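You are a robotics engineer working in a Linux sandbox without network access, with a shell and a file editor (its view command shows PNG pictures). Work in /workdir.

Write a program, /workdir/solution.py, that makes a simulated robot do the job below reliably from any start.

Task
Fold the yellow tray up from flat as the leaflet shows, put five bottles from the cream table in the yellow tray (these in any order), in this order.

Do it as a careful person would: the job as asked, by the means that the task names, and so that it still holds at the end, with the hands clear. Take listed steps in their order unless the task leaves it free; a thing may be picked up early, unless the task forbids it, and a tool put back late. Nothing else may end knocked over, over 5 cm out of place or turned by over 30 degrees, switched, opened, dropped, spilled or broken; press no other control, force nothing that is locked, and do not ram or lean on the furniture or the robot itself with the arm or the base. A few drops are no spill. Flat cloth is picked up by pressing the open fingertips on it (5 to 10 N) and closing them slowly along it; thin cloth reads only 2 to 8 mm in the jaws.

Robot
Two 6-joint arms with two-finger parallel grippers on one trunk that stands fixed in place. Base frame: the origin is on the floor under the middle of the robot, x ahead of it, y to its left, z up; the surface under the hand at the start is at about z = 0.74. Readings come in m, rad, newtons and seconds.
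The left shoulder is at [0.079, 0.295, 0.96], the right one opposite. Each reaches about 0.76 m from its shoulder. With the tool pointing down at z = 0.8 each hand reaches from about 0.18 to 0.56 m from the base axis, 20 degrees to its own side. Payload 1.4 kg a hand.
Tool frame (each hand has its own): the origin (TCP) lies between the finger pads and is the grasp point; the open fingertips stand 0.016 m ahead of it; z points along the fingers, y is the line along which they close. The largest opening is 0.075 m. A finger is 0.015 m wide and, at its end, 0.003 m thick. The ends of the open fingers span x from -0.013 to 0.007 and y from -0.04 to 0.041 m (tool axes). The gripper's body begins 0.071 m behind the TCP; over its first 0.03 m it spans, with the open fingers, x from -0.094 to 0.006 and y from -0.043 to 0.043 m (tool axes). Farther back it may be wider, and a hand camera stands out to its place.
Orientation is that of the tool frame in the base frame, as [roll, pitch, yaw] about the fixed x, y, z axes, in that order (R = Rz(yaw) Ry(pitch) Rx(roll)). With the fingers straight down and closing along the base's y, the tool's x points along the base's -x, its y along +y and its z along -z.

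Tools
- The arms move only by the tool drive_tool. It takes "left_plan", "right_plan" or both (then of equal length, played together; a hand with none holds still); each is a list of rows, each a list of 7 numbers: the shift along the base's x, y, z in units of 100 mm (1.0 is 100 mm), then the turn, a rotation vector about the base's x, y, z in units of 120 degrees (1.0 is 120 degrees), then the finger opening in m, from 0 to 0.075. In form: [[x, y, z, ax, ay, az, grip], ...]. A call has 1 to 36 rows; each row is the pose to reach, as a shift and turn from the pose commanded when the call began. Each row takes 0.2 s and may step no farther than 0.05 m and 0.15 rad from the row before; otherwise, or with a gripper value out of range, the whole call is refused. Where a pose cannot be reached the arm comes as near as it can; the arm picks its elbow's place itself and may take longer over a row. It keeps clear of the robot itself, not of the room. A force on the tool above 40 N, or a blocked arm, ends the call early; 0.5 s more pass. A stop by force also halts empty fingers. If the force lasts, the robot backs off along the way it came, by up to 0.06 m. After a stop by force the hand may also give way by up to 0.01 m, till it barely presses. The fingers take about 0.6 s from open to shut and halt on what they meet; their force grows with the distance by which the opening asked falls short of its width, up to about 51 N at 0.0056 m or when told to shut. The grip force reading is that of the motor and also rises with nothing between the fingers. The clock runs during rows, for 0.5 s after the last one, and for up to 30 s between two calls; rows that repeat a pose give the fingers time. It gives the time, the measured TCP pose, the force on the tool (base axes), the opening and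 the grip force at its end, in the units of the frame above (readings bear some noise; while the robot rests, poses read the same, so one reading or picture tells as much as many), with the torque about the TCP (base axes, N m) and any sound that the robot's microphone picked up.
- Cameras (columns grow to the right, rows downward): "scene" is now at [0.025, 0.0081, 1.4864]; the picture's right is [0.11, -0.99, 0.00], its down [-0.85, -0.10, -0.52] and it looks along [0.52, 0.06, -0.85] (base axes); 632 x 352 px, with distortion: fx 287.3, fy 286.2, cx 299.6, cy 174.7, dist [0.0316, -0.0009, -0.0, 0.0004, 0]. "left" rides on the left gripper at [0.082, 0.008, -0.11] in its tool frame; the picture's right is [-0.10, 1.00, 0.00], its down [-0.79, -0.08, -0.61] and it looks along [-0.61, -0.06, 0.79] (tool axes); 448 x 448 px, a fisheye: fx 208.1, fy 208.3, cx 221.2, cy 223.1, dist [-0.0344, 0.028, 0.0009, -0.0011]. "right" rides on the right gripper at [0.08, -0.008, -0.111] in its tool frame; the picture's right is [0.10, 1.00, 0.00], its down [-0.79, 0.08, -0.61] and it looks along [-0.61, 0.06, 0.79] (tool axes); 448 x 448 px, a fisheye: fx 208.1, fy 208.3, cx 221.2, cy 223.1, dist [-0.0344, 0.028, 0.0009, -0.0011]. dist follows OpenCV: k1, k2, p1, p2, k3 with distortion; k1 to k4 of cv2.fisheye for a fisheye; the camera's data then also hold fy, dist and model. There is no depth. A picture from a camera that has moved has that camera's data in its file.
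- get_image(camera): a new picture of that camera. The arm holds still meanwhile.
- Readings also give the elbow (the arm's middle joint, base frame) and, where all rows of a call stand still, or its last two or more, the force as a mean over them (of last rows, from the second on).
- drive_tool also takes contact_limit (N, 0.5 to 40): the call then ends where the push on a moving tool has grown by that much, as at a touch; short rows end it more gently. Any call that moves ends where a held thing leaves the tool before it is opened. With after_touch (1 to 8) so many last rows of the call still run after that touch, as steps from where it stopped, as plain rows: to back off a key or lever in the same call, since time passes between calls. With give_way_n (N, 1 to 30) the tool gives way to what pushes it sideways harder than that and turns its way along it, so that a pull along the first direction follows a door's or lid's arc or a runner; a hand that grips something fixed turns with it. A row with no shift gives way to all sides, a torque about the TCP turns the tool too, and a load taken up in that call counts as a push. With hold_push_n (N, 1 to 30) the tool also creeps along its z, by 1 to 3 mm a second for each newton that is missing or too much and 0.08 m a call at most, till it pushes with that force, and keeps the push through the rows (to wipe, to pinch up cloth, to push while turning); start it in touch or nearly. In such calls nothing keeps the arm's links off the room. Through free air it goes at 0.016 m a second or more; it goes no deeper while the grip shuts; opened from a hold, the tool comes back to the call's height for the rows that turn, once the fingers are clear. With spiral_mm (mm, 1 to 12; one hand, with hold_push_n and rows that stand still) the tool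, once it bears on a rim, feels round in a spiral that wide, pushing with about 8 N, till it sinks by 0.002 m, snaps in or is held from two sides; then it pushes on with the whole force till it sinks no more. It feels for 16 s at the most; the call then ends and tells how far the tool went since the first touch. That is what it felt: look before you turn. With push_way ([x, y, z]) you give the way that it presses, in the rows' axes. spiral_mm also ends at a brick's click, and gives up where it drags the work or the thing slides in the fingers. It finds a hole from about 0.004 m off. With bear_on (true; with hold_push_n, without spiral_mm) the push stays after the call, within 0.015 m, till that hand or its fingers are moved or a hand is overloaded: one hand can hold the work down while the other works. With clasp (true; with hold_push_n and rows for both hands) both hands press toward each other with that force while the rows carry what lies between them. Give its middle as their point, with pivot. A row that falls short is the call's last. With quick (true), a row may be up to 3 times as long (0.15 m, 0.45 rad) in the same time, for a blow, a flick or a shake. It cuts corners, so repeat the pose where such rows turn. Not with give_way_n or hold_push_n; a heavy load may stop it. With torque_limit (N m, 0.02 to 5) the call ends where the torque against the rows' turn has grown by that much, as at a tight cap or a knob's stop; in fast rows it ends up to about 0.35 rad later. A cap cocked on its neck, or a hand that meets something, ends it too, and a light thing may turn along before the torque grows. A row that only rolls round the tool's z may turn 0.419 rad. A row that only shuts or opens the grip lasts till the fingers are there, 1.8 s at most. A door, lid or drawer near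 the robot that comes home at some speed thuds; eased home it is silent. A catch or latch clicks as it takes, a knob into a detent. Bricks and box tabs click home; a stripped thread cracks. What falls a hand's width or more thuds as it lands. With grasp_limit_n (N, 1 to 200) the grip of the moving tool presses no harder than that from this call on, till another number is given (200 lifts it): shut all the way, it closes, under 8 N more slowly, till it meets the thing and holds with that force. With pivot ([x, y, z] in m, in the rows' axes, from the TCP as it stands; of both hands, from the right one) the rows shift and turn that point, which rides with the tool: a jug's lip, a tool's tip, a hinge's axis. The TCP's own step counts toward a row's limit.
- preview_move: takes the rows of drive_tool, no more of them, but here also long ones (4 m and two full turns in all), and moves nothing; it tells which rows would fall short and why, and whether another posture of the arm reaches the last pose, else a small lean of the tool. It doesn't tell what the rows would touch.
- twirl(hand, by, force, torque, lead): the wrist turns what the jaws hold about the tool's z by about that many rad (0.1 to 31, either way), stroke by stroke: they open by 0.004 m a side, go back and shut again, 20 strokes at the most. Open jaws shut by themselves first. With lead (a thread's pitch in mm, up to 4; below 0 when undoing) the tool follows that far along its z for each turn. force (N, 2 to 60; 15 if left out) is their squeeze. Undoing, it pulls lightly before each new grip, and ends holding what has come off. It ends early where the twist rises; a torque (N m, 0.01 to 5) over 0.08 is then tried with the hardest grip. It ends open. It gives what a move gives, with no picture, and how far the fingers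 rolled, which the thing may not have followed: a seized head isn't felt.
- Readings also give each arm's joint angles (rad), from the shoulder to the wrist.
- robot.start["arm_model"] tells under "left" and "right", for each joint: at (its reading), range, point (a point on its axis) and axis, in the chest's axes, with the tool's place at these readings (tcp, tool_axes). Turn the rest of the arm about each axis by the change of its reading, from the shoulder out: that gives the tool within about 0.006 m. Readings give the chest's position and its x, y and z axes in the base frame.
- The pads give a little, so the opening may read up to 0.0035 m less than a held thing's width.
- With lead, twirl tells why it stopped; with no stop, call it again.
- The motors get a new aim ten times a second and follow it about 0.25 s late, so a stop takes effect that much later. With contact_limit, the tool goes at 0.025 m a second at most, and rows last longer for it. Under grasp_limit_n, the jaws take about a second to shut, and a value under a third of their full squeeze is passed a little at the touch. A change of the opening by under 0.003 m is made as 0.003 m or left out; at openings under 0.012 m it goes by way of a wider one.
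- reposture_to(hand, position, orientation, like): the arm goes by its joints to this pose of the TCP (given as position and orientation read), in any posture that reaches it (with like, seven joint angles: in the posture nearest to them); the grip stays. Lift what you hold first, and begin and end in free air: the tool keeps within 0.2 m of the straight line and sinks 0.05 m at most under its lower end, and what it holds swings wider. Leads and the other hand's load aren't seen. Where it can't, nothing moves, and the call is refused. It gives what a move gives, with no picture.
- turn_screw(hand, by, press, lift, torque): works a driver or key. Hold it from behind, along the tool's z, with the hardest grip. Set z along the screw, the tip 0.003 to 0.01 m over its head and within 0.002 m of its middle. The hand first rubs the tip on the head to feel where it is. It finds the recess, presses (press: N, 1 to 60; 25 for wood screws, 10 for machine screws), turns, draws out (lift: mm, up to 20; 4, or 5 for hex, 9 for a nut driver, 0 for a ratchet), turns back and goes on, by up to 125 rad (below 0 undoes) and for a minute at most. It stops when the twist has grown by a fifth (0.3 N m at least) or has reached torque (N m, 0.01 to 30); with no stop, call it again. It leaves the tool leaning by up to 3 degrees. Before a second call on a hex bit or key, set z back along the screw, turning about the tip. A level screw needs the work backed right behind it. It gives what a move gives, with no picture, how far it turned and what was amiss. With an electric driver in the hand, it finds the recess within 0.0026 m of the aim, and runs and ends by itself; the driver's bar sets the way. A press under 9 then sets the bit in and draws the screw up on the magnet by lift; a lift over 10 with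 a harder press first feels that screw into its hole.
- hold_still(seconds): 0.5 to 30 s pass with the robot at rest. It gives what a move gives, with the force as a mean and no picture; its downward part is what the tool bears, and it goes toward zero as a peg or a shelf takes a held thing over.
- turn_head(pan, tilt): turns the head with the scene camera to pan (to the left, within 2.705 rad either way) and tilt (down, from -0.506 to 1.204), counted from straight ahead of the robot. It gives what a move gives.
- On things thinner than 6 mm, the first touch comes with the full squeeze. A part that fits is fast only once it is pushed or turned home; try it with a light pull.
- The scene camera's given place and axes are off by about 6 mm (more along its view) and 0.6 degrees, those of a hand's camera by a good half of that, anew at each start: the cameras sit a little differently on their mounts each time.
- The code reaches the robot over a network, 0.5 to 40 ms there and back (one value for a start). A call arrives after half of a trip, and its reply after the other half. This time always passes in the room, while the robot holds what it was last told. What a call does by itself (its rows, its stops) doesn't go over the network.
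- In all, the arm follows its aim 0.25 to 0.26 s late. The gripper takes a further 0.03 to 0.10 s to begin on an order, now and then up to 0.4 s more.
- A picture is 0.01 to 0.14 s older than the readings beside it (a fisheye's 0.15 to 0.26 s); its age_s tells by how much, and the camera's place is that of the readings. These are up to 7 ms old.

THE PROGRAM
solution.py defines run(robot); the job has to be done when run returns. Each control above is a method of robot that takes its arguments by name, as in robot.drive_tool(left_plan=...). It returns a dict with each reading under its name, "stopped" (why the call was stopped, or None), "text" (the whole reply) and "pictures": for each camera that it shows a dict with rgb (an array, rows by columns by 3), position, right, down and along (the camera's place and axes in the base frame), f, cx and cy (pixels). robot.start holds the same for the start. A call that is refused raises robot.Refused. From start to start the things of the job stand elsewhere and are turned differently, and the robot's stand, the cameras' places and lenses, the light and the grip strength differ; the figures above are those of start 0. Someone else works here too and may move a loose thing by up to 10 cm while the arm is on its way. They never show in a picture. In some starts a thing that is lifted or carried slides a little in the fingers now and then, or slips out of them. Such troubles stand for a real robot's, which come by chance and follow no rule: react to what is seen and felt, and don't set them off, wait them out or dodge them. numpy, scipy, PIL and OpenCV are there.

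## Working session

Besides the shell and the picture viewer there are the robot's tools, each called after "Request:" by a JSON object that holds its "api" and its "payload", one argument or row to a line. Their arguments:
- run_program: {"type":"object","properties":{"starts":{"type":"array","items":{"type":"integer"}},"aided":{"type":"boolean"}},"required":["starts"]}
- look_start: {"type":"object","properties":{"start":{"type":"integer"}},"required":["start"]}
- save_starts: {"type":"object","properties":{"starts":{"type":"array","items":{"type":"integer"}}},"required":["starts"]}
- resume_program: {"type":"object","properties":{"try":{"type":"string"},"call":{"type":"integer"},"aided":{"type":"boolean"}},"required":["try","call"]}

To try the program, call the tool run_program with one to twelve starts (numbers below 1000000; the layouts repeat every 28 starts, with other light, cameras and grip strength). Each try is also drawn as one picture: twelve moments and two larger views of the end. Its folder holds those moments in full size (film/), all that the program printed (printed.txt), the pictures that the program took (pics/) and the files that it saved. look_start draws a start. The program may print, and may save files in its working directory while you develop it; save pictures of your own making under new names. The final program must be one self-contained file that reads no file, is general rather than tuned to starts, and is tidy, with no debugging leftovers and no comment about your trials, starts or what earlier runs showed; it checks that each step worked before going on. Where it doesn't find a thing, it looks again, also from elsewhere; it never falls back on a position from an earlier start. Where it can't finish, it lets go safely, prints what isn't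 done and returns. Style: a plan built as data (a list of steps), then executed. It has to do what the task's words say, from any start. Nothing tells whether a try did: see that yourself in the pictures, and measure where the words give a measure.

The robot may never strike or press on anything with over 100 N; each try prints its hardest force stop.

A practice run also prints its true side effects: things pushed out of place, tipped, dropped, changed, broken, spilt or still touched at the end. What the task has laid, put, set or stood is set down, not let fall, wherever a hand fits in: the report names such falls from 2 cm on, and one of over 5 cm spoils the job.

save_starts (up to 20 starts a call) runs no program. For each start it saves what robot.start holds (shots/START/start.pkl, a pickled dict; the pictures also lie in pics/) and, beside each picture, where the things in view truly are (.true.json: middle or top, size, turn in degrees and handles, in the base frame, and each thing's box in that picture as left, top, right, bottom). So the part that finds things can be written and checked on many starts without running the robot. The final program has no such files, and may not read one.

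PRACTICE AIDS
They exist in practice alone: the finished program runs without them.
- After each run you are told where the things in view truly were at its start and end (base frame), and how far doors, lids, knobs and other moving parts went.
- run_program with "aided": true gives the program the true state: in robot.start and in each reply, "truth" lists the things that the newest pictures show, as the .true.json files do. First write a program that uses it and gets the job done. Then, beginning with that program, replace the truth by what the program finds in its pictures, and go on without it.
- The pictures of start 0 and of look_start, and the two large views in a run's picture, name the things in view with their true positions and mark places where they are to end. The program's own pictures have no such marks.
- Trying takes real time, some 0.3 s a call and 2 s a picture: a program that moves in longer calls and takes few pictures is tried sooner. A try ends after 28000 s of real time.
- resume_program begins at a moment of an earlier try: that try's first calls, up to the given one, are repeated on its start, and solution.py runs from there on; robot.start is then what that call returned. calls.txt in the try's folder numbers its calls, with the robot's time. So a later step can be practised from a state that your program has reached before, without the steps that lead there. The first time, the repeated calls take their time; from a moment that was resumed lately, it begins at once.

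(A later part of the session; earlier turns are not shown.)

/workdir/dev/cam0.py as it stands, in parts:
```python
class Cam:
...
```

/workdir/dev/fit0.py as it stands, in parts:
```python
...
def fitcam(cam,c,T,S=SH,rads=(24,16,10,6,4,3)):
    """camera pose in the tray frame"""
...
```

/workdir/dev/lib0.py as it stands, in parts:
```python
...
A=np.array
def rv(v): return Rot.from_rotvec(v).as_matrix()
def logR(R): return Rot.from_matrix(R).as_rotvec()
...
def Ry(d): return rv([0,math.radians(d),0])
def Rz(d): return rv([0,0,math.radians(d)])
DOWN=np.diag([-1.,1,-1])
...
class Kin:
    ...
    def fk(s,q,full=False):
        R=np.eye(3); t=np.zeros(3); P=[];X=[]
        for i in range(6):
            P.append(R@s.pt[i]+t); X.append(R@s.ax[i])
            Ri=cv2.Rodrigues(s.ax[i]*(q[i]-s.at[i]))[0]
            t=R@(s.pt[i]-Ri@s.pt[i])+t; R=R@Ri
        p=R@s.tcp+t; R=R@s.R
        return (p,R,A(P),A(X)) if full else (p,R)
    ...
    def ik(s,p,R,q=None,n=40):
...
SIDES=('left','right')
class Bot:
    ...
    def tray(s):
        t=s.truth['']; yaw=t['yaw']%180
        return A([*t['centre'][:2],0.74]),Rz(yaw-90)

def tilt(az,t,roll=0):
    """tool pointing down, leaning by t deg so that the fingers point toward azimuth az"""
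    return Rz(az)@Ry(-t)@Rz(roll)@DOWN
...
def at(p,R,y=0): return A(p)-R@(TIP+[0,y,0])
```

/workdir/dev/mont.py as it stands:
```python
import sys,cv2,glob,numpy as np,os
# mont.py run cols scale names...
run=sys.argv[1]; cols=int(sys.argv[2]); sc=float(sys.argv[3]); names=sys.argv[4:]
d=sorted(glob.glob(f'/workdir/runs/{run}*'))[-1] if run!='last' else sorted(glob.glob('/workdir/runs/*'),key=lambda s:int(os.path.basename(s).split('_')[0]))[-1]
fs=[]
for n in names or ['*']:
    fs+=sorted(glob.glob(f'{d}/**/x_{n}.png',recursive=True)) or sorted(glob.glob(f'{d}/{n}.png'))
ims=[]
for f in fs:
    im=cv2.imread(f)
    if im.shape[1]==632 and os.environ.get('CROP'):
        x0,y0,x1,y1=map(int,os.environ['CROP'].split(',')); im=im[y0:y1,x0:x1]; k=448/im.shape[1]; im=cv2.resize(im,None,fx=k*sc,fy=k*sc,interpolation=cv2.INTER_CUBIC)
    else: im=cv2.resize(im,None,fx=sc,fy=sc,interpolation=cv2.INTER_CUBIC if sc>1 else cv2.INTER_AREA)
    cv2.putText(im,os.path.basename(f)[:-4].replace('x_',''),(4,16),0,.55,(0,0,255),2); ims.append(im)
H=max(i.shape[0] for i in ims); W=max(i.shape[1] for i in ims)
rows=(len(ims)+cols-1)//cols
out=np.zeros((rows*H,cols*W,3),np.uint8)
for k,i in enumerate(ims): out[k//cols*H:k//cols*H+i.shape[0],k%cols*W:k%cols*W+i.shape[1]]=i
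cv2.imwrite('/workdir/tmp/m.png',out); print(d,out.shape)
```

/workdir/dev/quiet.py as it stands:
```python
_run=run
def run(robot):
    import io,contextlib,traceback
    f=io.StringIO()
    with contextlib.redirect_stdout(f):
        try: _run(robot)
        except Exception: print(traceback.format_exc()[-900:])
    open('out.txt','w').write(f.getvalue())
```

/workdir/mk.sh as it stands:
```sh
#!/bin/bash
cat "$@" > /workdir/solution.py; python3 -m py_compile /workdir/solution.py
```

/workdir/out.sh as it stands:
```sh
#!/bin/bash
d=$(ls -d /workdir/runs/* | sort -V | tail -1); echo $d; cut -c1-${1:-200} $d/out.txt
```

Request:
{"api": "run_program", "payload": {
  "starts": [19,8],
  "aided": true
}}

```text
start 19: the program ran to its end; ended at 219 s after 266 calls; force stops 0; side effects: none; picture: runs/010_start19/film.png
truly, at the start (base frame, m): yellow tray middle [0.431, 0.049, 0.741], turned 98.0 degrees; bottle middle [0.46, 0.326, 0.778], turned -20.0 degrees; yellow tray inside top [0.427, 0.049, 0.743], turned 98.0 degrees; bottle middle [0.596, 0.3, 0.778], turned 58.0 degrees; bottle middle [0.374, -0.218, 0.778], turned 150.0 degrees; bottle middle [0.341, 0.332, 0.778], turned -94.0 degrees; bottle middle [0.428, -0.296, 0.778], turned -58.0 degrees; yellow tray left back ear middle [0.359, -0.103, 0.741], turned to 0.0 degrees (shut 90.0, open 0.0); yellow tray right back ear middle [0.321, 0.176, 0.741], turned to 0.0 degrees (shut 90.0, open 0.0); yellow tray right wall top middle [0.408, 0.212, 0.741], turned to 0.0 degrees (shut 90.0, open 0.0); yellow tray right inner wall middle [0.405, 0.239, 0.741], turned to 0.0 degrees (shut 90.0, open 0.0); yellow tray right outer wall middle [0.412, 0.185, 0.741], turned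 to 0.0 degrees (shut 90.0, open 0.0); yellow tray back wall middle [0.338, 0.036, 0.741], turned to 0.0 degrees (shut 90.0, open 0.0); yellow tray left outer wall middle [0.449, -0.087, 0.741], turned to 0.0 degrees (shut 90.0, open 0.0); yellow tray left wall top middle [0.453, -0.114, 0.741], turned to 0.0 degrees (shut 90.0, open 0.0); yellow tray left inner wall middle [0.457, -0.141, 0.741], turned to 0.0 degrees (shut 90.0, open 0.0)
truly, at the end (base frame, m): yellow tray middle [0.431, 0.049, 0.741], turned 98.0 degrees; bottle middle [0.46, 0.326, 0.778], turned -20.0 degrees; yellow tray inside top [0.427, 0.049, 0.743], turned 98.0 degrees; bottle middle [0.596, 0.3, 0.778], turned 58.0 degrees; bottle middle [0.374, -0.218, 0.778], turned 150.0 degrees; bottle middle [0.341, 0.332, 0.778], turned -94.0 degrees; bottle middle [0.428, -0.296, 0.778], turned -58.0 degrees; deer card middle [0.353, -0.452, 0.824], turned -90.0 degrees; yellow tray right inner wall middle [0.405, 0.239, 0.741], turned to 0.0 degrees (shut 90.0, open 0.0); fish card middle [0.415, -0.53, 0.824], turned -90.0 degrees; yellow tray right wall top middle [0.408, 0.212, 0.741], turned to 0.0 degrees (shut 90.0, open 0.0); yellow tray left back ear middle [0.359, -0.103, 0.741], turned to 0.0 degrees (shut 90.0, open 0.0); yellow tray right back ear middle [0.321, 0.176, 0.741], turned to 0.0 degrees (shut 90.0, open 0.0); yellow tray left inner wall middle [0.457, -0.141, 0.741], turned to 0.0 degrees (shut 90.0, open 0.0); yellow tray right outer wall middle [0.412, 0.185, 0.741], turned to 0.0 degrees (shut 90.0, open 0.0); yellow tray left wall top middle [0.453, -0.114, 0.741], turned to 0.0 degrees (shut 90.0, open 0.0)
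truly, parts that move: yellow tray left back ear turns from 90 (shut) to 0 (open) degrees: 0 at the start, 0 to 0 on the way, 0 at the end; yellow tray right back ear turns from 90 (shut) to 0 (open) degrees: 0 at the start, 0 to 0 on the way, 0 at the end; yellow tray right wall top turns from 90 (shut) to 0 (open) degrees: 0 at the start, 0 to 0 on the way, 0 at the end; yellow tray right inner wall turns from 90 (shut) to 0 (open) degrees: 0 at the start, 0 to 0 on the way, 0 at the end; yellow tray right outer wall turns from 90 (shut) to 0 (open) degrees: 0 at the start, 0 to 0 on the way, 0 at the end; yellow tray back wall turns from 90 (shut) to 0 (open) degrees: 0 at the start, 0 to 0 on the way, 0 at the end; yellow tray left outer wall turns from 90 (shut) to 0 (open) degrees: 0 at the start, 0 to 0 on the way, 0 at the end; yellow tray left wall top turns from 90 (shut) to 0 (open) degrees: 0 at the start, 0 to 0 on the way, 0 at the end

start 8: the program ran to its end; ended at 20 s after 19 calls; force stops 0; side effects: none; picture: runs/010_start8/film.png
truly, at the start (base frame, m): yellow tray middle [0.455, 0.029, 0.741], turned -93.0 degrees; bottle middle [0.65, -0.265, 0.778], turned -87.0 degrees; yellow tray inside top [0.459, 0.029, 0.743], turned -93.0 degrees; bottle middle [0.616, 0.346, 0.778], turned 80.0 degrees; bottle middle [0.407, 0.274, 0.778], turned -116.0 degrees; bottle middle [0.499, 0.352, 0.778], turned 4.0 degrees; bottle middle [0.428, -0.22, 0.778], turned -163.0 degrees; yellow tray right front ear middle [0.356, -0.107, 0.741], turned to 0.0 degrees (shut 90.0, open 0.0); yellow tray left front ear middle [0.37, 0.174, 0.741], turned to 0.0 degrees (shut 90.0, open 0.0); yellow tray left inner wall middle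 [0.465, 0.22, 0.741], turned to 0.0 degrees (shut 90.0, open 0.0); yellow tray right outer wall middle [0.448, -0.108, 0.741], turned to 0.0 degrees (shut 90.0, open 0.0); yellow tray left wall top middle [0.463, 0.194, 0.741], turned to 0.0 degrees (shut 90.0, open 0.0); yellow tray right wall top middle [0.447, -0.136, 0.741], turned to 0.0 degrees (shut 90.0, open 0.0); yellow tray right inner wall middle [0.445, -0.163, 0.741], turned to 0.0 degrees (shut 90.0, open 0.0); yellow tray front wall middle [0.362, 0.034, 0.741], turned to 0.0 degrees (shut 90.0, open 0.0); yellow tray left outer wall middle [0.462, 0.166, 0.741], turned to 0.0 degrees (shut 90.0, open 0.0)
truly, at the end (base frame, m): yellow tray middle [0.455, 0.029, 0.741], turned -93.0 degrees; bottle middle [0.65, -0.265, 0.778], turned -87.0 degrees; yellow tray inside top [0.459, 0.029, 0.743], turned -93.0 degrees; bottle middle [0.616, 0.346, 0.778], turned 80.0 degrees; bottle middle [0.407, 0.274, 0.778], turned -116.0 degrees; bottle middle [0.499, 0.352, 0.778], turned 4.0 degrees; bottle middle [0.428, -0.22, 0.778], turned -163.0 degrees; yellow tray back wall middle [0.548, 0.024, 0.741], turned to 0.0 degrees (shut 90.0, open 0.0); yellow tray left back ear middle [0.554, 0.165, 0.741], turned to 0.0 degrees (shut 90.0, open 0.0); yellow tray left outer wall middle [0.462, 0.166, 0.741], turned to 0.0 degrees (shut 90.0, open 0.0); yellow tray front wall middle [0.362, 0.034, 0.741], turned to 0.0 degrees (shut 90.0, open 0.0); yellow tray left wall top middle [0.463, 0.194, 0.741], turned to 0.0 degrees (shut 90.0, open 0.0); yellow tray right outer wall middle [0.448, -0.108, 0.741], turned to 0.0 degrees (shut 90.0, open 0.0); yellow tray right back ear middle [0.54, -0.116, 0.741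], turned to 0.0 degrees (shut 90.0, open 0.0); yellow tray left inner wall middle [0.465, 0.22, 0.741], turned to 0.0 degrees (shut 90.0, open 0.0); yellow tray left front ear middle [0.37, 0.174, 0.741], turned to 0.0 degrees (shut 90.0, open 0.0)
truly, parts that move: yellow tray right front ear turns from 90 (shut) to 0 (open) degrees: 0 at the start, 0 to 0 on the way, 0 at the end; yellow tray left front ear turns from 90 (shut) to 0 (open) degrees: 0 at the start, 0 to 0 on the way, 0 at the end; yellow tray left inner wall turns from 90 (shut) to 0 (open) degrees: 0 at the start, 0 to 0 on the way, 0 at the end; yellow tray right outer wall turns from 90 (shut) to 0 (open) degrees: 0 at the start, 0 to 0 on the way, 0 at the end; yellow tray left wall top turns from 90 (shut) to 0 (open) degrees: 0 at the start, 0 to 0 on the way, 0 at the end; yellow tray right wall top turns from 90 (shut) to 0 (open) degrees: 0 at the start, 0 to 0 on the way, 0 at the end; yellow tray right inner wall turns from 90 (shut) to 0 (open) degrees: 0 at the start, 0 to 0 on the way, 0 at the end; yellow tray front wall turns from 90 (shut) to 0 (open) degrees: 0 at the start, 0 to 0 on the way, 0 at the end
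```

```bash
cd /workdir; ls runs; cat runs/010*/out.txt;  ./out.sh
```

```text
003_start1
004_start0
005_start0
006_start19
007_start19
008_start19
009_start19
010_start19
010_start8
54 35 4 2 -2 -15 -23 -53 -32 -1 2 7 18 26 9 left 0
37 37 18 9 7 -6 -15 -48 -44 -15 -9 0 0 14 11 left 1
61 40 12 4 2 -7 -20 -48 -30 0 0 7 14 21 7 left 2
44 37 14 6 0 -20 -25 -49 -44 -11 -11 -2 6 16 13 left 3
46 41 11 3 1 -10 -16 -49 -38 -10 -10 -2 4 17 10 left 4
51 39 8 9 -2 -12 -24 -49 -35 -5 -5 6 16 25 8 left 5
60 39 7 4 -2 -14 -23 -56 -34 -2 0 7 16 26 2 right 0
45 42 22 21 14 3 -4 -36 -34 -6 -6 -6 9 19 16 right 1
52 43 7 7 3 -10 -27 -48 -36 -5 0 1 12 19 3 right 2
58 42 18 14 0 -1 -11 -46 -36 -11 -9 4 16 28 11 right 3
50 35 10 7 3 -10 -17 -48 -36 -15 -5 -5 10 19 10 right 4
56 40 4 4 2 -7 -18 -56 -35 -11 -11 0 9 21 2 right 5
   note: ["left hand out of reach, approached as far as the arm can: row 9 (row 9: the arm can't take that pose from this"]
y", line 132, in run
    try: b.move(h,p,R,[.075,.04,0][n%3])
         ~~~~~~^^^^^^^^^^^^^^^^^^^^^^^^^
  File "solution.py", line 99, in move
    def move(s,h,p=None,R=None,g=None,**kw): return s.path({h:[(p,R,g)]},**kw)
                                                    ~~~~~~^^^^^^^^^^^^^^^^^^^^
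  File "solution.py", line 86, in path
    if 'out of reach' in r['text']: raise RuntimeError(r['text'][-400:])
                                    ^^^^^^^^^^^^^^^^^^^^^^^^^^^^^^^^^^^^
RuntimeError:  0.2, 0.6]
right_wrist_torque: [0.01, 0.04, 0.0]
right_grip_width: 0.0749
right_gripper_force: 0.0
right_joint angles: [0.0, 0.056, 0.0, 1.895, 1.206, 1.569, 0.005]
right_elbow: [0.0949, -0.2999, 1.224]
left joints allow a turn about the tool's z of: [0.0, -1.571]
chest position: [0.0001, -0.0001, 0.9598]
chest axes: [[1.0, 0.0, 0.0], [0.0, 1.0, 0.0], [0.0, 0.0, 1.0]]
head pan, tilt: [0.08, 1.143]

/workdir/runs/010_start19
54 35 4 2 -2 -15 -23 -53 -32 -1 2 7 18 26 9 left 0
37 37 18 9 7 -6 -15 -48 -44 -15 -9 0 0 14 11 left 1
61 40 12 4 2 -7 -20 -48 -30 0 0 7 14 21 7 left 2
44 37 14 6 0 -20 -25 -49 -44 -11 -11 -2 6 16 13 left 3
46 41 11 3 1 -10 -16 -49 -38 -10 -10 -2 4 17 10 left 4
51 39 8 9 -2 -12 -24 -49 -35 -5 -5 6 16 25 8 left 5
60 39 7 4 -2 -14 -23 -56 -34 -2 0 7 16 26 2 right 0
45 42 22 21 14 3 -4 -36 -34 -6 -6 -6 9 19 16 right 1
52 43 7 7 3 -10 -27 -48 -36 -5 0 1 12 19 3 right 2
58 42 18 14 0 -1 -11 -46 -36 -11 -9 4 16 28 11 right 3
50 35 10 7 3 -10 -17 -48 -36 -15 -5 -5 10 19 10 right 4
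56 40 4 4 2 -7 -18 -56 -35 -11 -11 0 9 21 2 right 5
```

```bash
cd /workdir; cat > tmp/cal.py <<'E'
exec(open('dev/lib0.py').read()); exec(open('dev/cam0.py').read()); exec(open('dev/fit0.py').read())
import glob,sys
st=pickle.load(open('shots/19/start.pkl','rb'))
c=A([.431,.049,.74]); T=Rz(8)
D={}
for h in SIDES:
    K=Kin(st['arm_model'][h],A(st['chest position'])); V=[]
    for f in sorted(glob.glob(f'runs/010_start19/x_{h}*.pkl')):
        d=pickle.load(open(f,'rb')); cam=Cam(d['pic'])
        p,R,e,n,ok,res=fitcam(cam,c,T); q=A(d['last'][h+'_joint angles'])[[0,1,3,4,5,6]]
        pt=A(d['last'][h+'_position']); Rt=Rot.from_euler('xyz',d['last'][h+'_orientation']).as_matrix()
        pk,Rk=K.fk(q); qc,_=K.ik(*d['cmd'][h],q)
        V.append(dict(q=q,qc=qc,pm=Rt.T@(cam.p-pt),Rm=Rt.T@cam.R,p=c+T@p,R=T@R,n=ok.sum(),res=np.median(np.abs(res)),name=f[-8:-4],pt=pt,Rt=Rt))
    D[h]=(K,V)
pickle.dump({h:D[h][1] for h in D},open('tmp/cal19.pkl','wb'))
for h in SIDES:
    K,V=D[h]; pm=np.mean([v['pm'] for v in V],0); Rm=V[0]['Rm']; print(h,pm,np.std([v['pm'] for v in V],0))
    def dq(v,x):
        p,R=v['p'],v['R']; Rt=R@(rv(x[3:6])@Rm).T; pt=p-Rt@(pm+x[:3])
        pt=c+Rz(x[8])@(pt-c)+[x[6],x[7],0]; Rt=Rz(x[8])@Rt
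        return pt,Rt
    def f(x):
        o=[]
        for v in V:
            pt,Rt=dq(v,x); p,R=K.fk(v['q']+x[9:15]); o.append(np.r_[(pt-p)*1000,np.degrees(logR(Rt@R.T))*3])
        return np.r_[np.concatenate(o),x[:3]/.003,x[3:6]/.006,x[6:8]/.0004,x[8]/.3]
    r=least_squares(f,np.zeros(15),loss='soft_l1',x_scale=.01); print(np.round(r.x,4))
    for v,e in zip(V,r.fun[:-9].reshape(-1,6)):
        q,_=K.ik(*dq(v,r.x),v['q']); 
        print(v['name'],v['n'],round(v['res'],2),np.round(e[:3],1),np.round(e[3:]/3,1),'dq',np.round((q-v['q'])*1000).astype(int),'lag',np.round((v['q']-v['qc'])*1000).astype(int))
E
python3 tmp/cal.py
```

```text
left [ 0.0802  0.0078 -0.1109] [0.0002 0.0002 0.0002]
[ 0.0036  0.0048 -0.0039  0.0028  0.0054 -0.0013 -0.0011  0.0002  0.7196 -0.0069  0.0125 -0.0198  0.0418  0.0139 -0.0371]
ft00 124 0.08 [-0.3  2.5  2.7] [-0.5 -0.   1. ] dq [-16   3 -20  50   7 -28] lag [ -8 -24  22   1 -14   0]
ft01 111 0.06 [ 1.7 -2.   1.4] [ 0.1 -0.4 -0.1] dq [ -3  17 -35  45  18 -35] lag [  4 -25  24 -17  11  -5]
ft02 120 0.08 [-1.1 -0.  -1.2] [-0.1  1.   0.1] dq [-11  21 -31  58   2 -35] lag [ -6  11  -9  14 -11   9]
ft03 134 0.09 [-0.4  0.1 -0.4] [ 1.2 -0.3 -1.4] dq [  1  20 -35  57  29 -58] lag [  6  -1  -5   7  12 -10]
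ft04 80 0.08 [-6.2 -4.1 -0.4] [-0.   0.2 -0.5] dq [  4  -1   4  35  13 -35] lag [  1 -13   8  10   8   4]
ft05 131 0.07 [ 1.9  2.6 -1. ] [ 0.7 -0.1  0.7] dq [-11  14 -22  45  27 -32] lag [ -5  19 -21  14  10   6]
ft06 143 0.1 [ 0.6 -0.6  0.5] [-0.5 -0.3  0.8] dq [ -9   5  -8  31  10 -24] lag [ -5 -25  20 -16 -11   4]
ft07 139 0.08 [ 0.1 -1.6 -0.7] [ 0.2  1.2 -0.2] dq [ -8  32 -45  65   3 -41] lag [-5 11 -7 11 -7 -8]
ft08 114 0.09 [ 1.3  0.  -1. ] [-0.1 -0.2  0.8] dq [-11  20 -29  46  14 -25] lag [ -5 -22  20 -20 -12   6]
ft09 128 0.06 [-0.5 -1.7  1.8] [ 0.9  0.1 -0.9] dq [  1  28 -61  77  27 -48] lag [  6 -14   5  13  12  -6]
ft10 107 0.07 [ 2.3 -0.6  3. ] [-0.3  0.2  0.6] dq [-10  22 -49  61   7 -29] lag [ -4  15   3   7 -13   8]
ft11 97 0.05 [0.8 5.4 1.1] [ 0.1  0.2 -0.1] dq [-17   6 -14  48   9 -49] lag [ -1 -14   9   6 -10  -9]
ft12 93 0.04 [ 0.   1.4 -1.1] [ 0.7  0.1 -0.7] dq [ -7  18 -28  54  17 -53] lag [  5  18 -16  18  10  -7]
ft13 88 0.06 [ 3.6 -1.8 -0.3] [-0.4 -0.3 -0.2] dq [ -9  18 -31  38  14 -43] lag [ -5 -12   2 -11 -10  -7]
ftb0 107 0.08 [ 0.4  3.4 -1.5] [0.2 0.4 0.3] dq [-14  18 -22  47  14 -40] lag [-5 19 -3 11  0 -7]
ftb1 99 0.07 [-2.4 -1.4  1.7] [-0.  -0.1 -0.3] dq [ -1   4 -13  42  14 -36] lag [  5 -16  14 -20   0   9]
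ftb2 104 0.07 [ 0.5  5.8 -0.9] [0.2 0.2 0.4] dq [-20  11 -13  43  13 -44] lag [ -2 -15  12 -14  -2  -5]
ftb3 96 0.06 [-0.4 -3.7  0.2] [-0.   0.1 -0.3] dq [  1  17 -29  46  14 -33] lag [ 5 19 -1  3  5 10]
ftb4 106 0.07 [ 1.8 -0.5  5.7] [-0.2 -0.3 -0. ] dq [ -8   3 -30  54  14 -38] lag [  7 -11 -12   8   5  10]
ftb5 100 0.07 [-2.8  1.2 -4.6] [ 0.3  0.6 -0.1] dq [ -6  21 -13  39  14 -38] lag [ 5 19 10 -9  5  9]
right [ 0.0802 -0.0083 -0.111 ] [0.0003 0.0003 0.0002]
[-0.0001 -0.0002 -0.0021 -0.0005  0.0049  0.0001 -0.     -0.     -0.0548  0.0112  0.0012  0.0103 -0.0149  0.0469  0.0537]
ht00 129 0.08 [ 1.1 -0.7  0.1] [ 0.7 -0.3 -0.9] dq [  6  -9  27 -30  42  66] lag [ -5 -29  28 -18  -9   2]
ht01 128 0.08 [ 1.8 -0.9 -2.2] [-0.1  0.2 -0.1] dq [  7   9   4 -14  45  50] lag [  0   2  -4   0 -10  -8]
ht02 95 0.05 [0.5 1.7 3.5] [ 0.1  0.4 -0.4] dq [ 11  16 -34  22  42  62] lag [ 6  6  0  5 13 11]
ht03 129 0.09 [-1.2  1.5  0.4] [-0.5 -0.2  0. ] dq [ 19   3   6 -10  57  58] lag [  0  16 -11   7   6   4]
ht04 74 0.07 [-2.2  0.5  0.2] [-0.3  0.2  0.7] dq [14  1  7 -6 43 44] lag [  0  -9  -1   9 -15  -5]
ht05 131 0.09 [ 2.3 -1.5 -0.8] [-0.4 -0.1  0.4] dq [ 7  8  0 -8 49 40] lag [ -5  20 -14  14   9  -6]
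ht06 99 0.06 [0.  4.2 2.2] [ 0.3 -0.  -0.1] dq [ 16  19 -34  10  44  61] lag [ 3 -5 -8 -1 -9 10]
ht07 111 0.08 [-0.2 -0.9 -0.9] [ 0.1 -0.4 -0.8] dq [  9  -4  23 -25  49  66] lag [ -1  28 -22  17   8   6]
ht08 104 0.07 [ 2.2 -2.2 -0.3] [0.1 0.4 0.1] dq [ 2  4  4 -8 36 49] lag [ -1  -1 -13  18  10  12]
ht09 132 0.08 [-0.4  0.9 -0.3] [ 0.2 -0.   0.1] dq [ 13   0  12 -18  45  54] lag [ -2 -12   7  -7 -10  -5]
ht10 131 0.07 [0.2 0.4 0.6] [-0.  -0.4  0.1] dq [ 14  -3  14 -20  51  53] lag [  5  15 -10  14   7  -9]
ht11 145 0.07 [-0.1 -0.1  0.4] [-0.1  0.3  0.4] dq [ 10   3   5 -10  42  45] lag [ -5 -12  12 -15  -6  -6]
ht12 114 0.09 [-1.5  0.6 -0.4] [-0.3 -0.   0.1] dq [ 16   2  10 -12  51  56] lag [ 3 10 -9 12  6  8]
ht13 132 0.09 [-0.9  1.  -0.2] [-0.3 -0.2  0.1] dq [ 16   3   6 -12  53  56] lag [ 1 -4 -4 -4  5 -4]
htb0 101 0.06 [ 0.6 -3.2 -2.3] [-0.4  0.4 -0.3] dq [  5   7   8 -10  48  53] lag [-7 22 -3 12 -1 -9]
htb1 102 0.05 [-0.5  2.2  3.1] [ 0.4 -0.5  0.2] dq [ 15 -10  19 -24  47  55] lag [  4 -14  13 -14  -1   7]
htb2 97 0.07 [-2.3  1.5 -2. ] [-0.2  0.1  0.2] dq [ 17   4  12 -17  48  56] lag [  4  28 -10  13   1   8]
htb3 104 0.05 [ 1.1 -1.   1.6] [ 0.2 -0.1 -0.1] dq [  8  -3  11 -15  45  52] lag [ -3 -21  12 -12  -1  -4]
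htb4 105 0.05 [ 2.2 -0.8  1.7] [ 0.1 -0.1 -0.2] dq [  7   2   3 -10  46  53] lag [ -1 -16 -15   8  -3  -4]
htb5 98 0.07 [-1.  -1.6 -1.9] [-0.2  0.2 -0.2] dq [ 10   2  16 -16  48  55] lag [ -3  26  15 -15  -3  -6]
```

```bash
cd /workdir
cat > dev/lib1.py <<'E'
KP=A([80,80,80,10,10,10.]); DEAD=A([.005,.015,.008,.012,.010,.007])
JO=[0,1,3,4,5,6]
class Arm:
    def __init__(s,h,start):
        s.h=h; s.kin=Kin(start['arm_model'][h],A(start['chest position']))
        s.qm=s.kin.at.copy(); s.cmd=s.kin.fk(s.qm); s.qc=s.qm.copy()
        s.qd=s.qm.copy(); s.way=np.zeros(6); s.off=np.zeros(6); s.play=np.zeros(6); s.grip=.075; s.F=np.zeros(3); s.pt=np.zeros(3)
        s.mount=np.zeros(6); s.views=[]
    def qt(s): return s.qm+s.off-s.play*s.way
    def pose(s): return s.kin.fk(s.qt())
    def goal(s): return s.kin.fk(s.qd)
    def point(s,pt): p,R=s.pose(); return p+R@pt
    def torque(s,q,F,pt):
        p,R,P,X=s.kin.fk(q,True); return np.cross(X,p+R@pt-P)@F
def W(p,R,g=None,F=(0,0,0),pt=(0,0,0),n=None): return dict(p=A(p,float),R=R,g=g,F=A(F,float),pt=A(pt,float),n=n)
class Rig:
    def __init__(s,robot):
        s.r=robot; s.arm={h:Arm(h,robot.start) for h in SIDES}; s.truth={}; s.take(robot.start)
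    def take(s,r):
        if 'left_position' in r:
            s.last=r
            for h,a in s.arm.items(): a.qm=A(r[h+'_joint angles'])[JO]; a.width=r[h+'_grip_width']
        s.now=r.get('truth',[])
        for t in s.now:
            if t['name']!='bottle': s.truth[t['name'].replace('yellow tray','').strip()]=t
        return r
    angles=Bot.angles; tray=Bot.tray
    def go(s,step=.03,astep=.1,hold=0,comp=1.,**paths):
        kw={k:paths.pop(k) for k in list(paths) if k not in SIDES}
        paths={h:(w if isinstance(w,list) else [w]) for h,w in paths.items()}
        st={h:dict(q=s.arm[h].qd,g=s.arm[h].grip,F=s.arm[h].F,way=s.arm[h].way) for h in paths}
        rows={h:[] for h in paths}
        for i in range(max(map(len,paths.values()))):
            seg={}; n=1
            for h in paths:
                w=paths[h][min(i,len(paths[h])-1)]; p,R=s.arm[h].kin.fk(st[h]['q']); a=p+R@w['pt']; r=logR(w['R']@R.T)
                seg[h]=(w,a,R,r,dict(st[h])); n=max(n,w['n'] or 1,math.ceil(np.linalg.norm(w['p']-a)/step-.05),math.ceil(np.linalg.norm(r)/astep-.05))
            for h,(w,a,R0,r,z) in seg.items():
                arm=s.arm[h]
                for k in range(1,n+1):
                    f=k/n; R=rv(r*f)@R0; p=a+(w['p']-a)*f-R@w['pt']
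                    q,e=arm.kin.ik(p,R,st[h]['q'])
                    if e>2e-3: raise RuntimeError(f'{h} seg {i} {k}/{n} unreachable e={e:.4f} p={p} q={q}')
                    way=np.clip(st[h]['way']+(q-st[h]['q'])/.003,-1,1)
                    F=z['F']+(w['F']-z['F'])*f; g=z['g'] if w['g'] is None else z['g']+(w['g']-z['g'])*f
                    qc=q-arm.off+comp*way*(DEAD+arm.play)+arm.torque(q,F,w['pt'])/KP
                    st[h]=dict(q=q,g=g,F=F,way=way,qc=np.clip(qc,arm.kin.rng[:,0]+.005,arm.kin.rng[:,1]-.005)); rows[h].append(st[h])
        for h in paths: rows[h]+=[rows[h][-1]]*hold
        return s.send(rows,**kw)
    def send(s,rows,**kw):
        out={h:[] for h in rows}; prev={h:s.arm[h].cmd for h in rows}
        for i in range(len(next(iter(rows.values())))):
            new={h:s.arm[h].kin.fk(rows[h][i]['qc']) for h in rows}
            n=max(max(math.ceil(np.linalg.norm(new[h][0]-prev[h][0])/.048),math.ceil(np.linalg.norm(logR(new[h][1]@prev[h][1].T))/.145),1) for h in rows)
            for h in rows:
                r=logR(new[h][1]@prev[h][1].T)
                out[h]+=[(prev[h][0]+(new[h][0]-prev[h][0])*k/n,rv(r*k/n)@prev[h][1],rows[h][i]) for k in range(1,n+1)]
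            prev=new
        N=len(next(iter(out.values())))
        for i in range(0,N,36):
            args={h+'_plan':[[*map(float,(p-s.arm[h].cmd[0])*10),*map(float,logR(R@s.arm[h].cmd[1].T)/math.radians(120)),float(np.clip(z['g'],0,.075))] for p,R,z in out[h][i:i+36]] for h in rows}
            r=s.take(s.r.drive_tool(**args,**kw))
            extra=[l for l in r['text'].split('\n') if not l.startswith(('left_','right_','chest','head','time','left joints','right joints'))]
            if extra: print('   note:',[e[:170] for e in extra])
            if 'out of reach' in r['text'] or r['stopped']: raise RuntimeError('stopped')
            for h in rows:
                a=s.arm[h]; p,R,z=out[h][min(N,i+36)-1]; a.cmd=(p,R); a.qd,a.grip,a.F,a.way,a.qc=z['q'],z['g'],z['F'],z['way'],z['qc']
        return r
    def cam(s,c,name=None):
        r=s.take(s.r.get_image(camera=c)); p=r['pictures'][c]; cam=Cam(p)
        if c in SIDES:
            a=s.arm[c]; pt=A(s.last[c+'_position']); Rt=Rot.from_euler('xyz',s.last[c+'_orientation']).as_matrix()
            cam.pm=Rt.T@(cam.p-pt); cam.Rm=Rt.T@cam.R; cam.q=a.qm.copy(); cam.way=a.way.copy()
            pt,Rt=a.pose(); cam.p=pt+Rt@(cam.pm+a.mount[:3]); cam.R=Rt@rv(a.mount[3:])@cam.Rm
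        if name:
            cv2.imwrite(f'x_{name}.png',p['rgb'][:,:,::-1]); pickle.dump(dict(pic=p,cam=cam.__dict__,truth=s.now,last={k:v for k,v in s.last.items() if k!='pictures'}),open(f'x_{name}.pkl','wb'))
        return cam
    def calibrate(s,h,c,T):
        a=s.arm[h]
        def f(x):
            o=[]
            for v in a.views:
                p,R=a.kin.fk(v.q+x[:6]-x[6:12]*v.way); o.append(np.r_[(p+R@(v.pm+x[12:15])-c-T@v.tp)/.0015,logR(R@rv(x[15:18])@v.Rm@(T@v.tR).T)/.006])
            return np.r_[np.concatenate(o),x[:6]/A([.015,.015,.02,.04,.04,.04]),(x[6:12]-.005)/.004,x[12:15]/.002,x[15:18]/.004]
        r=least_squares(f,np.r_[a.off,a.play,a.mount],loss='soft_l1',x_scale=.01)
        a.qd=a.qd+r.x[:6]-a.off; a.off,a.play,a.mount=r.x[:6],np.maximum(r.x[6:12],0),r.x[12:]
        print(h,'off',np.round(a.off*1000),'play',np.round(a.play*1000),'mount',np.round(a.mount*1000,1),'rms',np.round(np.sqrt(np.mean(r.fun[:-18].reshape(-1,6)**2,0)),1))
    def show(s,h,tag='',pt=None):
        a=s.arm[h]; c,T=s.ct; pt=a.pt if pt is None else pt; p,R=a.pose(); g,G=a.goal()
        print(f"{tag} {h[0]} tip={np.round(T.T@(p+R@pt-c)*1000,1)} goal={np.round(T.T@(g+G@pt-c)*1000)} lag={np.round((a.qm-a.qc)*1000).astype(int)} w={a.width} {s.angles()}")
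HOME={'left':[.3,.38,.95],'right':[.3,-.3,.95]}
def prologue(b):
    b.go(**{h:W(HOME[h],DOWN,.075) for h in SIDES})
    b.cam('scene'); c,T=b.tray(); b.ct=c,T
    for h,sg in (('left',1),('right',-1)):
        for x,y,z,az,t in [(0,.05,.12,-60,15),(-.06,.09,.09,-10,25),(.05,.03,.1,-90,28),(-.04,.02,.07,-70,10),(0,.1,.12,-40,30),(.03,.04,.07,-80,20)]:
            b.go(**{h:W(c+T@[x,sg*y,z],T@tilt(az*sg,t))}); v=b.cam(h); v.tp,v.tR,*_=fitcam(v,c,T); b.arm[h].views.append(v)
        b.calibrate(h,c,T)
        b.go(**{h:[W(c+T@[0,sg*.08,.15],T@tilt(-60*sg,20)),W(HOME[h],DOWN)]})
    return c,T
def lowtip(R,side,g):
    """lowest point of the pad of one finger"""
    return A([.007 if R[2,0]<-.03 else -.013 if R[2,0]>.03 else -.003,side*g/2,.016])
E
cat > dev/e6.py <<'E'
def run(robot):
    b=Rig(robot); c,T=prologue(b); L,Rr=b.arm['left'],b.arm['right']
    P=lambda x,y,z:c+T@A([x,y,z])*.001
    RR=T@tilt(75,30); Rr.pt=pr=lowtip(RR,0,0)
    RL=T@Ry(-8)@tilt(-90,18); sd=-np.sign((T.T@RL)[0,1]); L.pt=pl=lowtip(RL,sd,.075)
    b.go(right=[W(P(30,0,100),RR,0,pt=pr),W(P(30,0,20),RR,0,pt=pr)]); b.show('right')
    b.go(right=[W(P(30,0,3),RR,0,pt=pr),W(P(30,0,3),RR,0,F=[0,0,-12],pt=pr,n=3)],step=.005); b.show('right')
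    b.go(left=[W(P(-125,30,100),RL,.075,pt=pl),W(P(-125,30,20),RL,.075,pt=pl)]); b.show('left')
    for z in (10,5,2,0,-2):
        b.go(left=W(P(-125,30,z),RL,.075,pt=pl),step=.005); b.show('left')
    v=b.cam('left','l1'); tp,tR,*_=fitcam(v,c,T); print('seen tip',(tp+tR@(v.Rm.T@(pl-v.pm-L.mount[:3])))*1000)
    p,R=L.goal()
    for g in (.065,.055,.045):
        b.go(left=W(p,R,g,n=2)); L.pt=pl=lowtip(RL,sd,g); b.show('left')
    b.cam('left','l2')
    F=T@[2.5,0,0]
    b.go(left=W(P(-117,30,0),RL,F=F,pt=pl,n=3)); b.show('left')
    for x,z in [(-117,4),(-116,9),(-115,14),(-111,22),(-105,28),(-95,30),(-85,30),(-75,30),(-68,30)]:
        b.go(left=W(P(x,30,z),RL,F=F,pt=pl),step=.003); b.show('left')
        if x in (-115,-95,-68): b.cam('left',f'm{-x}')
    b.cam('scene','s3')
    b.go(left=W(P(-120,30,40),RL,.075,pt=lowtip(RL,sd,.075))); b.show('left')
    b.take(robot.hold_still(seconds=5)); b.show('right')
    b.cam('left','l4'); b.cam('scene','s4')
E
./mk.sh dev/lib0.py dev/cam0.py dev/fit0.py dev/lib1.py dev/e6.py dev/quiet.py
```

```text
(no output)
```

Request:
{"api": "run_program", "payload": {
  "starts": [19],
  "aided": true
}}

```text
start 19: the program ran to its end; ended at 51 s after 31 calls; force stops 0; side effects: stall tray is still touched; picture: runs/011_start19/film.png
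truly, at the start (base frame, m): yellow tray middle [0.431, 0.049, 0.741], turned 98.0 degrees; bottle middle [0.46, 0.326, 0.778], turned -20.0 degrees; yellow tray inside top [0.427, 0.049, 0.743], turned 98.0 degrees; bottle middle [0.596, 0.3, 0.778], turned 58.0 degrees; bottle middle [0.374, -0.218, 0.778], turned 150.0 degrees; bottle middle [0.341, 0.332, 0.778], turned -94.0 degrees; bottle middle [0.428, -0.296, 0.778], turned -58.0 degrees; yellow tray left back ear middle [0.359, -0.103, 0.741], turned to 0.0 degrees (shut 90.0, open 0.0); yellow tray right back ear middle [0.321, 0.176, 0.741], turned to 0.0 degrees (shut 90.0, open 0.0); yellow tray right wall top middle [0.408, 0.212, 0.741], turned to 0.0 degrees (shut 90.0, open 0.0); yellow tray right inner wall middle [0.405, 0.239, 0.741], turned to 0.0 degrees (shut 90.0, open 0.0); yellow tray right outer wall middle [0.412, 0.185, 0.741], turned to 0.0 degrees (shut 90.0, open 0.0); yellow tray back wall middle [0.338, 0.036, 0.741], turned to 0.0 degrees (shut 90.0, open 0.0); yellow tray left outer wall middle [0.449, -0.087, 0.741], turned to 0.0 degrees (shut 90.0, open 0.0); yellow tray left wall top middle [0.453, -0.114, 0.741], turned to 0.0 degrees (shut 90.0, open 0.0); yellow tray left inner wall middle [0.457, -0.141, 0.741], turned to 0.0 degrees (shut 90.0, open 0.0)
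truly, at the end (base frame, m): yellow tray middle [0.431, 0.049, 0.741], turned 98.0 degrees; bottle middle [0.46, 0.326, 0.778], turned -20.0 degrees; yellow tray inside top [0.427, 0.049, 0.743], turned 98.0 degrees; bottle middle [0.596, 0.3, 0.778], turned 58.0 degrees; bottle middle [0.374, -0.218, 0.778], turned 150.0 degrees; bottle middle [0.341, 0.332, 0.778], turned -94.0 degrees; bottle middle [0.428, -0.296, 0.778], turned -58.0 degrees; yellow tray front wall middle [0.523, 0.062, 0.741], turned to 0.0 degrees (shut 90.0, open 0.0); yellow tray back wall middle [0.338, 0.036, 0.741], turned to 0.0 degrees (shut 90.0, open 0.0); yellow tray left outer wall middle [0.449, -0.087, 0.741], turned to 0.0 degrees (shut 90.0, open 0.0); yellow tray right outer wall middle [0.412, 0.185, 0.741], turned to 0.0 degrees (shut 90.0, open 0.0); yellow tray right back ear middle [0.321, 0.176, 0.741], turned to 0.0 degrees (shut 90.0, open 0.0); yellow tray left front ear middle [0.541, -0.078, 0.741], turned to 0.0 degrees (shut 90.0, open 0.0); yellow tray right front ear middle [0.502, 0.201, 0.741], turned to 0.0 degrees (shut 90.0, open 0.0); yellow tray left wall top middle [0.453, -0.114, 0.742], turned to -0.0 degrees (shut 90.0, open 0.0); yellow tray right wall top middle [0.408, 0.212, 0.742], turned to -0.0 degrees (shut 90.0, open 0.0)
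truly, parts that move: yellow tray left back ear turns from 90 (shut) to 0 (open) degrees: 0 at the start, 0 to 0 on the way, 0 at the end; yellow tray right back ear turns from 90 (shut) to 0 (open) degrees: 0 at the start, 0 to 0 on the way, 0 at the end; yellow tray right wall top turns from 90 (shut) to 0 (open) degrees: 0 at the start, 0 to 0 on the way, -0 at the end; yellow tray right inner wall turns from 90 (shut) to 0 (open) degrees: 0 at the start, 0 to 0 on the way, 0 at the end; yellow tray right outer wall turns from 90 (shut) to 0 (open) degrees: 0 at the start, 0 to 0 on the way, 0 at the end; yellow tray back wall turns from 90 (shut) to 0 (open) degrees: 0 at the start, 0 to 0 on the way, 0 at the end; yellow tray left outer wall turns from 90 (shut) to 0 (open) degrees: 0 at the start, 0 to 0 on the way, 0 at the end; yellow tray left wall top turns from 90 (shut) to 0 (open) degrees: 0 at the start, 0 to 0 on the way, -0 at the end
```

```bash
cd /workdir; ./out.sh; CROP=150,60,470,300 python3 dev/mont.py last 4 0.9 l1 l2 m115 m95 m68 s3 l4 s4
```

```text
/workdir/runs/011_start19
left off [-10.  11. -25.  55.  14. -54.] play [5. 5. 2. 3. 3. 7.] mount [ 3.4  4.2 -1.4  3.3  1.  -0.5] rms [0.6 0.5 0.3 0.5 0.5 0.9]
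right off [11. -1.  7. -5. 44. 52.] play [4. 4. 6. 7. 4. 5.] mount [-0.6  1.  -0.1  2.9  1.3 -0.1] rms [0.3 0.4 0.5 0.4 0.4 0.5]
 r tip=[29.7  1.8 20.6] goal=[30. -0. 20.] lag=[ -2 -15  -9  11   9   6] w=0.0  | [0.431, 0.049, 0.741] 98.0 t0
 r tip=[28.3 -0.1  2.8] goal=[30. -0.  3.] lag=[ -2 -95 -45 -61 -23   4] w=0.0  | [0.431, 0.049, 0.741] 98.0 t0
   note: ['left hand out of reach, approached as far as the arm can: row 15 (row 15: the arm would meet the other arm; short by 0.012 m and 0.052 rad)']
Traceback (most recent call last):
  File "solution.py", line 316, in run
    try: _run(robot)
         ~~~~^^^^^^^
  File "solution.py", line 294, in run
    b.go(left=[W(P(-125,30,100),RL,.075,pt=pl),W(P(-125,30,20),RL,.075,pt=pl)]); b.show('left')
    ~~~~^^^^^^^^^^^^^^^^^^^^^^^^^^^^^^^^^^^^^^^^^^^^^^^^^^^^^^^^^^^^^^^^^^^^^^^
  File "solution.py", line 232, in go
    return s.send(rows,**kw)
           ~~~~~~^^^^^^^^^^^
  File "solution.py", line 248, in send
    if 'out of reach' in r['text'] or r['stopped']: raise RuntimeError('stopped')
                                                    ^^^^^^^^^^^^^^^^^^^^^^^^^^^^^
RuntimeError: stopped
Traceback (most recent call last):
  File "/workdir/dev/mont.py", line 15, in <module>
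    H=max(i.shape[0] for i in ims); W=max(i.shape[1] for i in ims)
ValueError: max() iterable argument is empty
```

```bash
cd /workdir; sed -i 's/P(30,0,/P(10,-50,/g; s/,30,\(100\|20\|z\|0\|40\))/,55,\1)/g' dev/e6.py; grep -c ",55," dev/e6.py; ./mk.sh dev/lib0.py dev/cam0.py dev/fit0.py dev/lib1.py dev/e6.py dev/quiet.py
```

```text
5
```

Request:
{"api": "run_program", "payload": {
  "starts": [19],
  "aided": true
}}

```text
start 19: the program ran to its end; ended at 77 s after 59 calls; force stops 0; side effects: stall tray is still touched; picture: runs/012_start19/film.png
truly, at the start (base frame, m): yellow tray middle [0.431, 0.049, 0.741], turned 98.0 degrees; bottle middle [0.46, 0.326, 0.778], turned -20.0 degrees; yellow tray inside top [0.427, 0.049, 0.743], turned 98.0 degrees; bottle middle [0.596, 0.3, 0.778], turned 58.0 degrees; bottle middle [0.374, -0.218, 0.778], turned 150.0 degrees; bottle middle [0.341, 0.332, 0.778], turned -94.0 degrees; bottle middle [0.428, -0.296, 0.778], turned -58.0 degrees; yellow tray left back ear middle [0.359, -0.103, 0.741], turned to 0.0 degrees (shut 90.0, open 0.0); yellow tray right back ear middle [0.321, 0.176, 0.741], turned to 0.0 degrees (shut 90.0, open 0.0); yellow tray right wall top middle [0.408, 0.212, 0.741], turned to 0.0 degrees (shut 90.0, open 0.0); yellow tray right inner wall middle [0.405, 0.239, 0.741], turned to 0.0 degrees (shut 90.0, open 0.0); yellow tray right outer wall middle [0.412, 0.185, 0.741], turned to 0.0 degrees (shut 90.0, open 0.0); yellow tray back wall middle [0.338, 0.036, 0.741], turned to 0.0 degrees (shut 90.0, open 0.0); yellow tray left outer wall middle [0.449, -0.087, 0.741], turned to 0.0 degrees (shut 90.0, open 0.0); yellow tray left wall top middle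 [0.453, -0.114, 0.741], turned to 0.0 degrees (shut 90.0, open 0.0); yellow tray left inner wall middle [0.457, -0.141, 0.741], turned to 0.0 degrees (shut 90.0, open 0.0)
truly, at the end (base frame, m): yellow tray middle [0.434, 0.048, 0.741], turned 98.0 degrees; yellow tray inside top [0.43, 0.047, 0.743], turned 98.0 degrees; bottle middle [0.596, 0.3, 0.778], turned 58.0 degrees; bottle middle [0.374, -0.218, 0.778], turned 150.0 degrees; bottle middle [0.341, 0.332, 0.778], turned -94.0 degrees; yellow tray back wall middle [0.341, 0.035, 0.742], turned to 1.2 degrees (shut 90.0, open 0.0); yellow tray left outer wall middle [0.452, -0.089, 0.742], turned to 0.0 degrees (shut 90.0, open 0.0); yellow tray front wall middle [0.526, 0.06, 0.742], turned to 0.0 degrees (shut 90.0, open 0.0); yellow tray right back ear middle [0.324, 0.175, 0.742], turned to 0.0 degrees (shut 90.0, open 0.0); yellow tray left wall top middle [0.455, -0.116, 0.742], turned to -0.0 degrees (shut 90.0, open 0.0); yellow tray left front ear middle [0.543, -0.079, 0.742], turned to 0.0 degrees (shut 90.0, open 0.0); yellow tray right outer wall middle [0.415, 0.184, 0.742], turned to 0.0 degrees (shut 90.0, open 0.0); yellow tray left back ear middle [0.361, -0.104, 0.742], turned to 0.0 degrees (shut 90.0, open 0.0); yellow tray left inner wall middle [0.459, -0.142, 0.742], turned to -0.0 degrees (shut 90.0, open 0.0); yellow tray right wall top middle [0.412, 0.211, 0.742], turned to -0.0 degrees (shut 90.0, open 0.0); yellow tray right inner wall middle [0.408, 0.238, 0.742], turned to -0.0 degrees (shut 90.0, open 0.0)
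truly, parts that move: yellow tray left back ear turns from 90 (shut) to 0 (open) degrees: 0 at the start, 0 to 0 on the way, 0 at the end; yellow tray right back ear turns from 90 (shut) to 0 (open) degrees: 0 at the start, 0 to 0 on the way, 0 at the end; yellow tray right wall top turns from 90 (shut) to 0 (open) degrees: 0 at the start, 0 to 0 on the way, -0 at the end; yellow tray right inner wall turns from 90 (shut) to 0 (open) degrees: 0 at the start, 0 to 0 on the way, -0 at the end; yellow tray right outer wall turns from 90 (shut) to 0 (open) degrees: 0 at the start, 0 to 0 on the way, 0 at the end; yellow tray back wall turns from 90 (shut) to 0 (open) degrees: 0 at the start, 0 to 1.3 on the way, 1.2 at the end; yellow tray left outer wall turns from 90 (shut) to 0 (open) degrees: 0 at the start, 0 to 0 on the way, 0 at the end; yellow tray left wall top turns from 90 (shut) to 0 (open) degrees: 0 at the start, 0 to 0 on the way, -0 at the end
```

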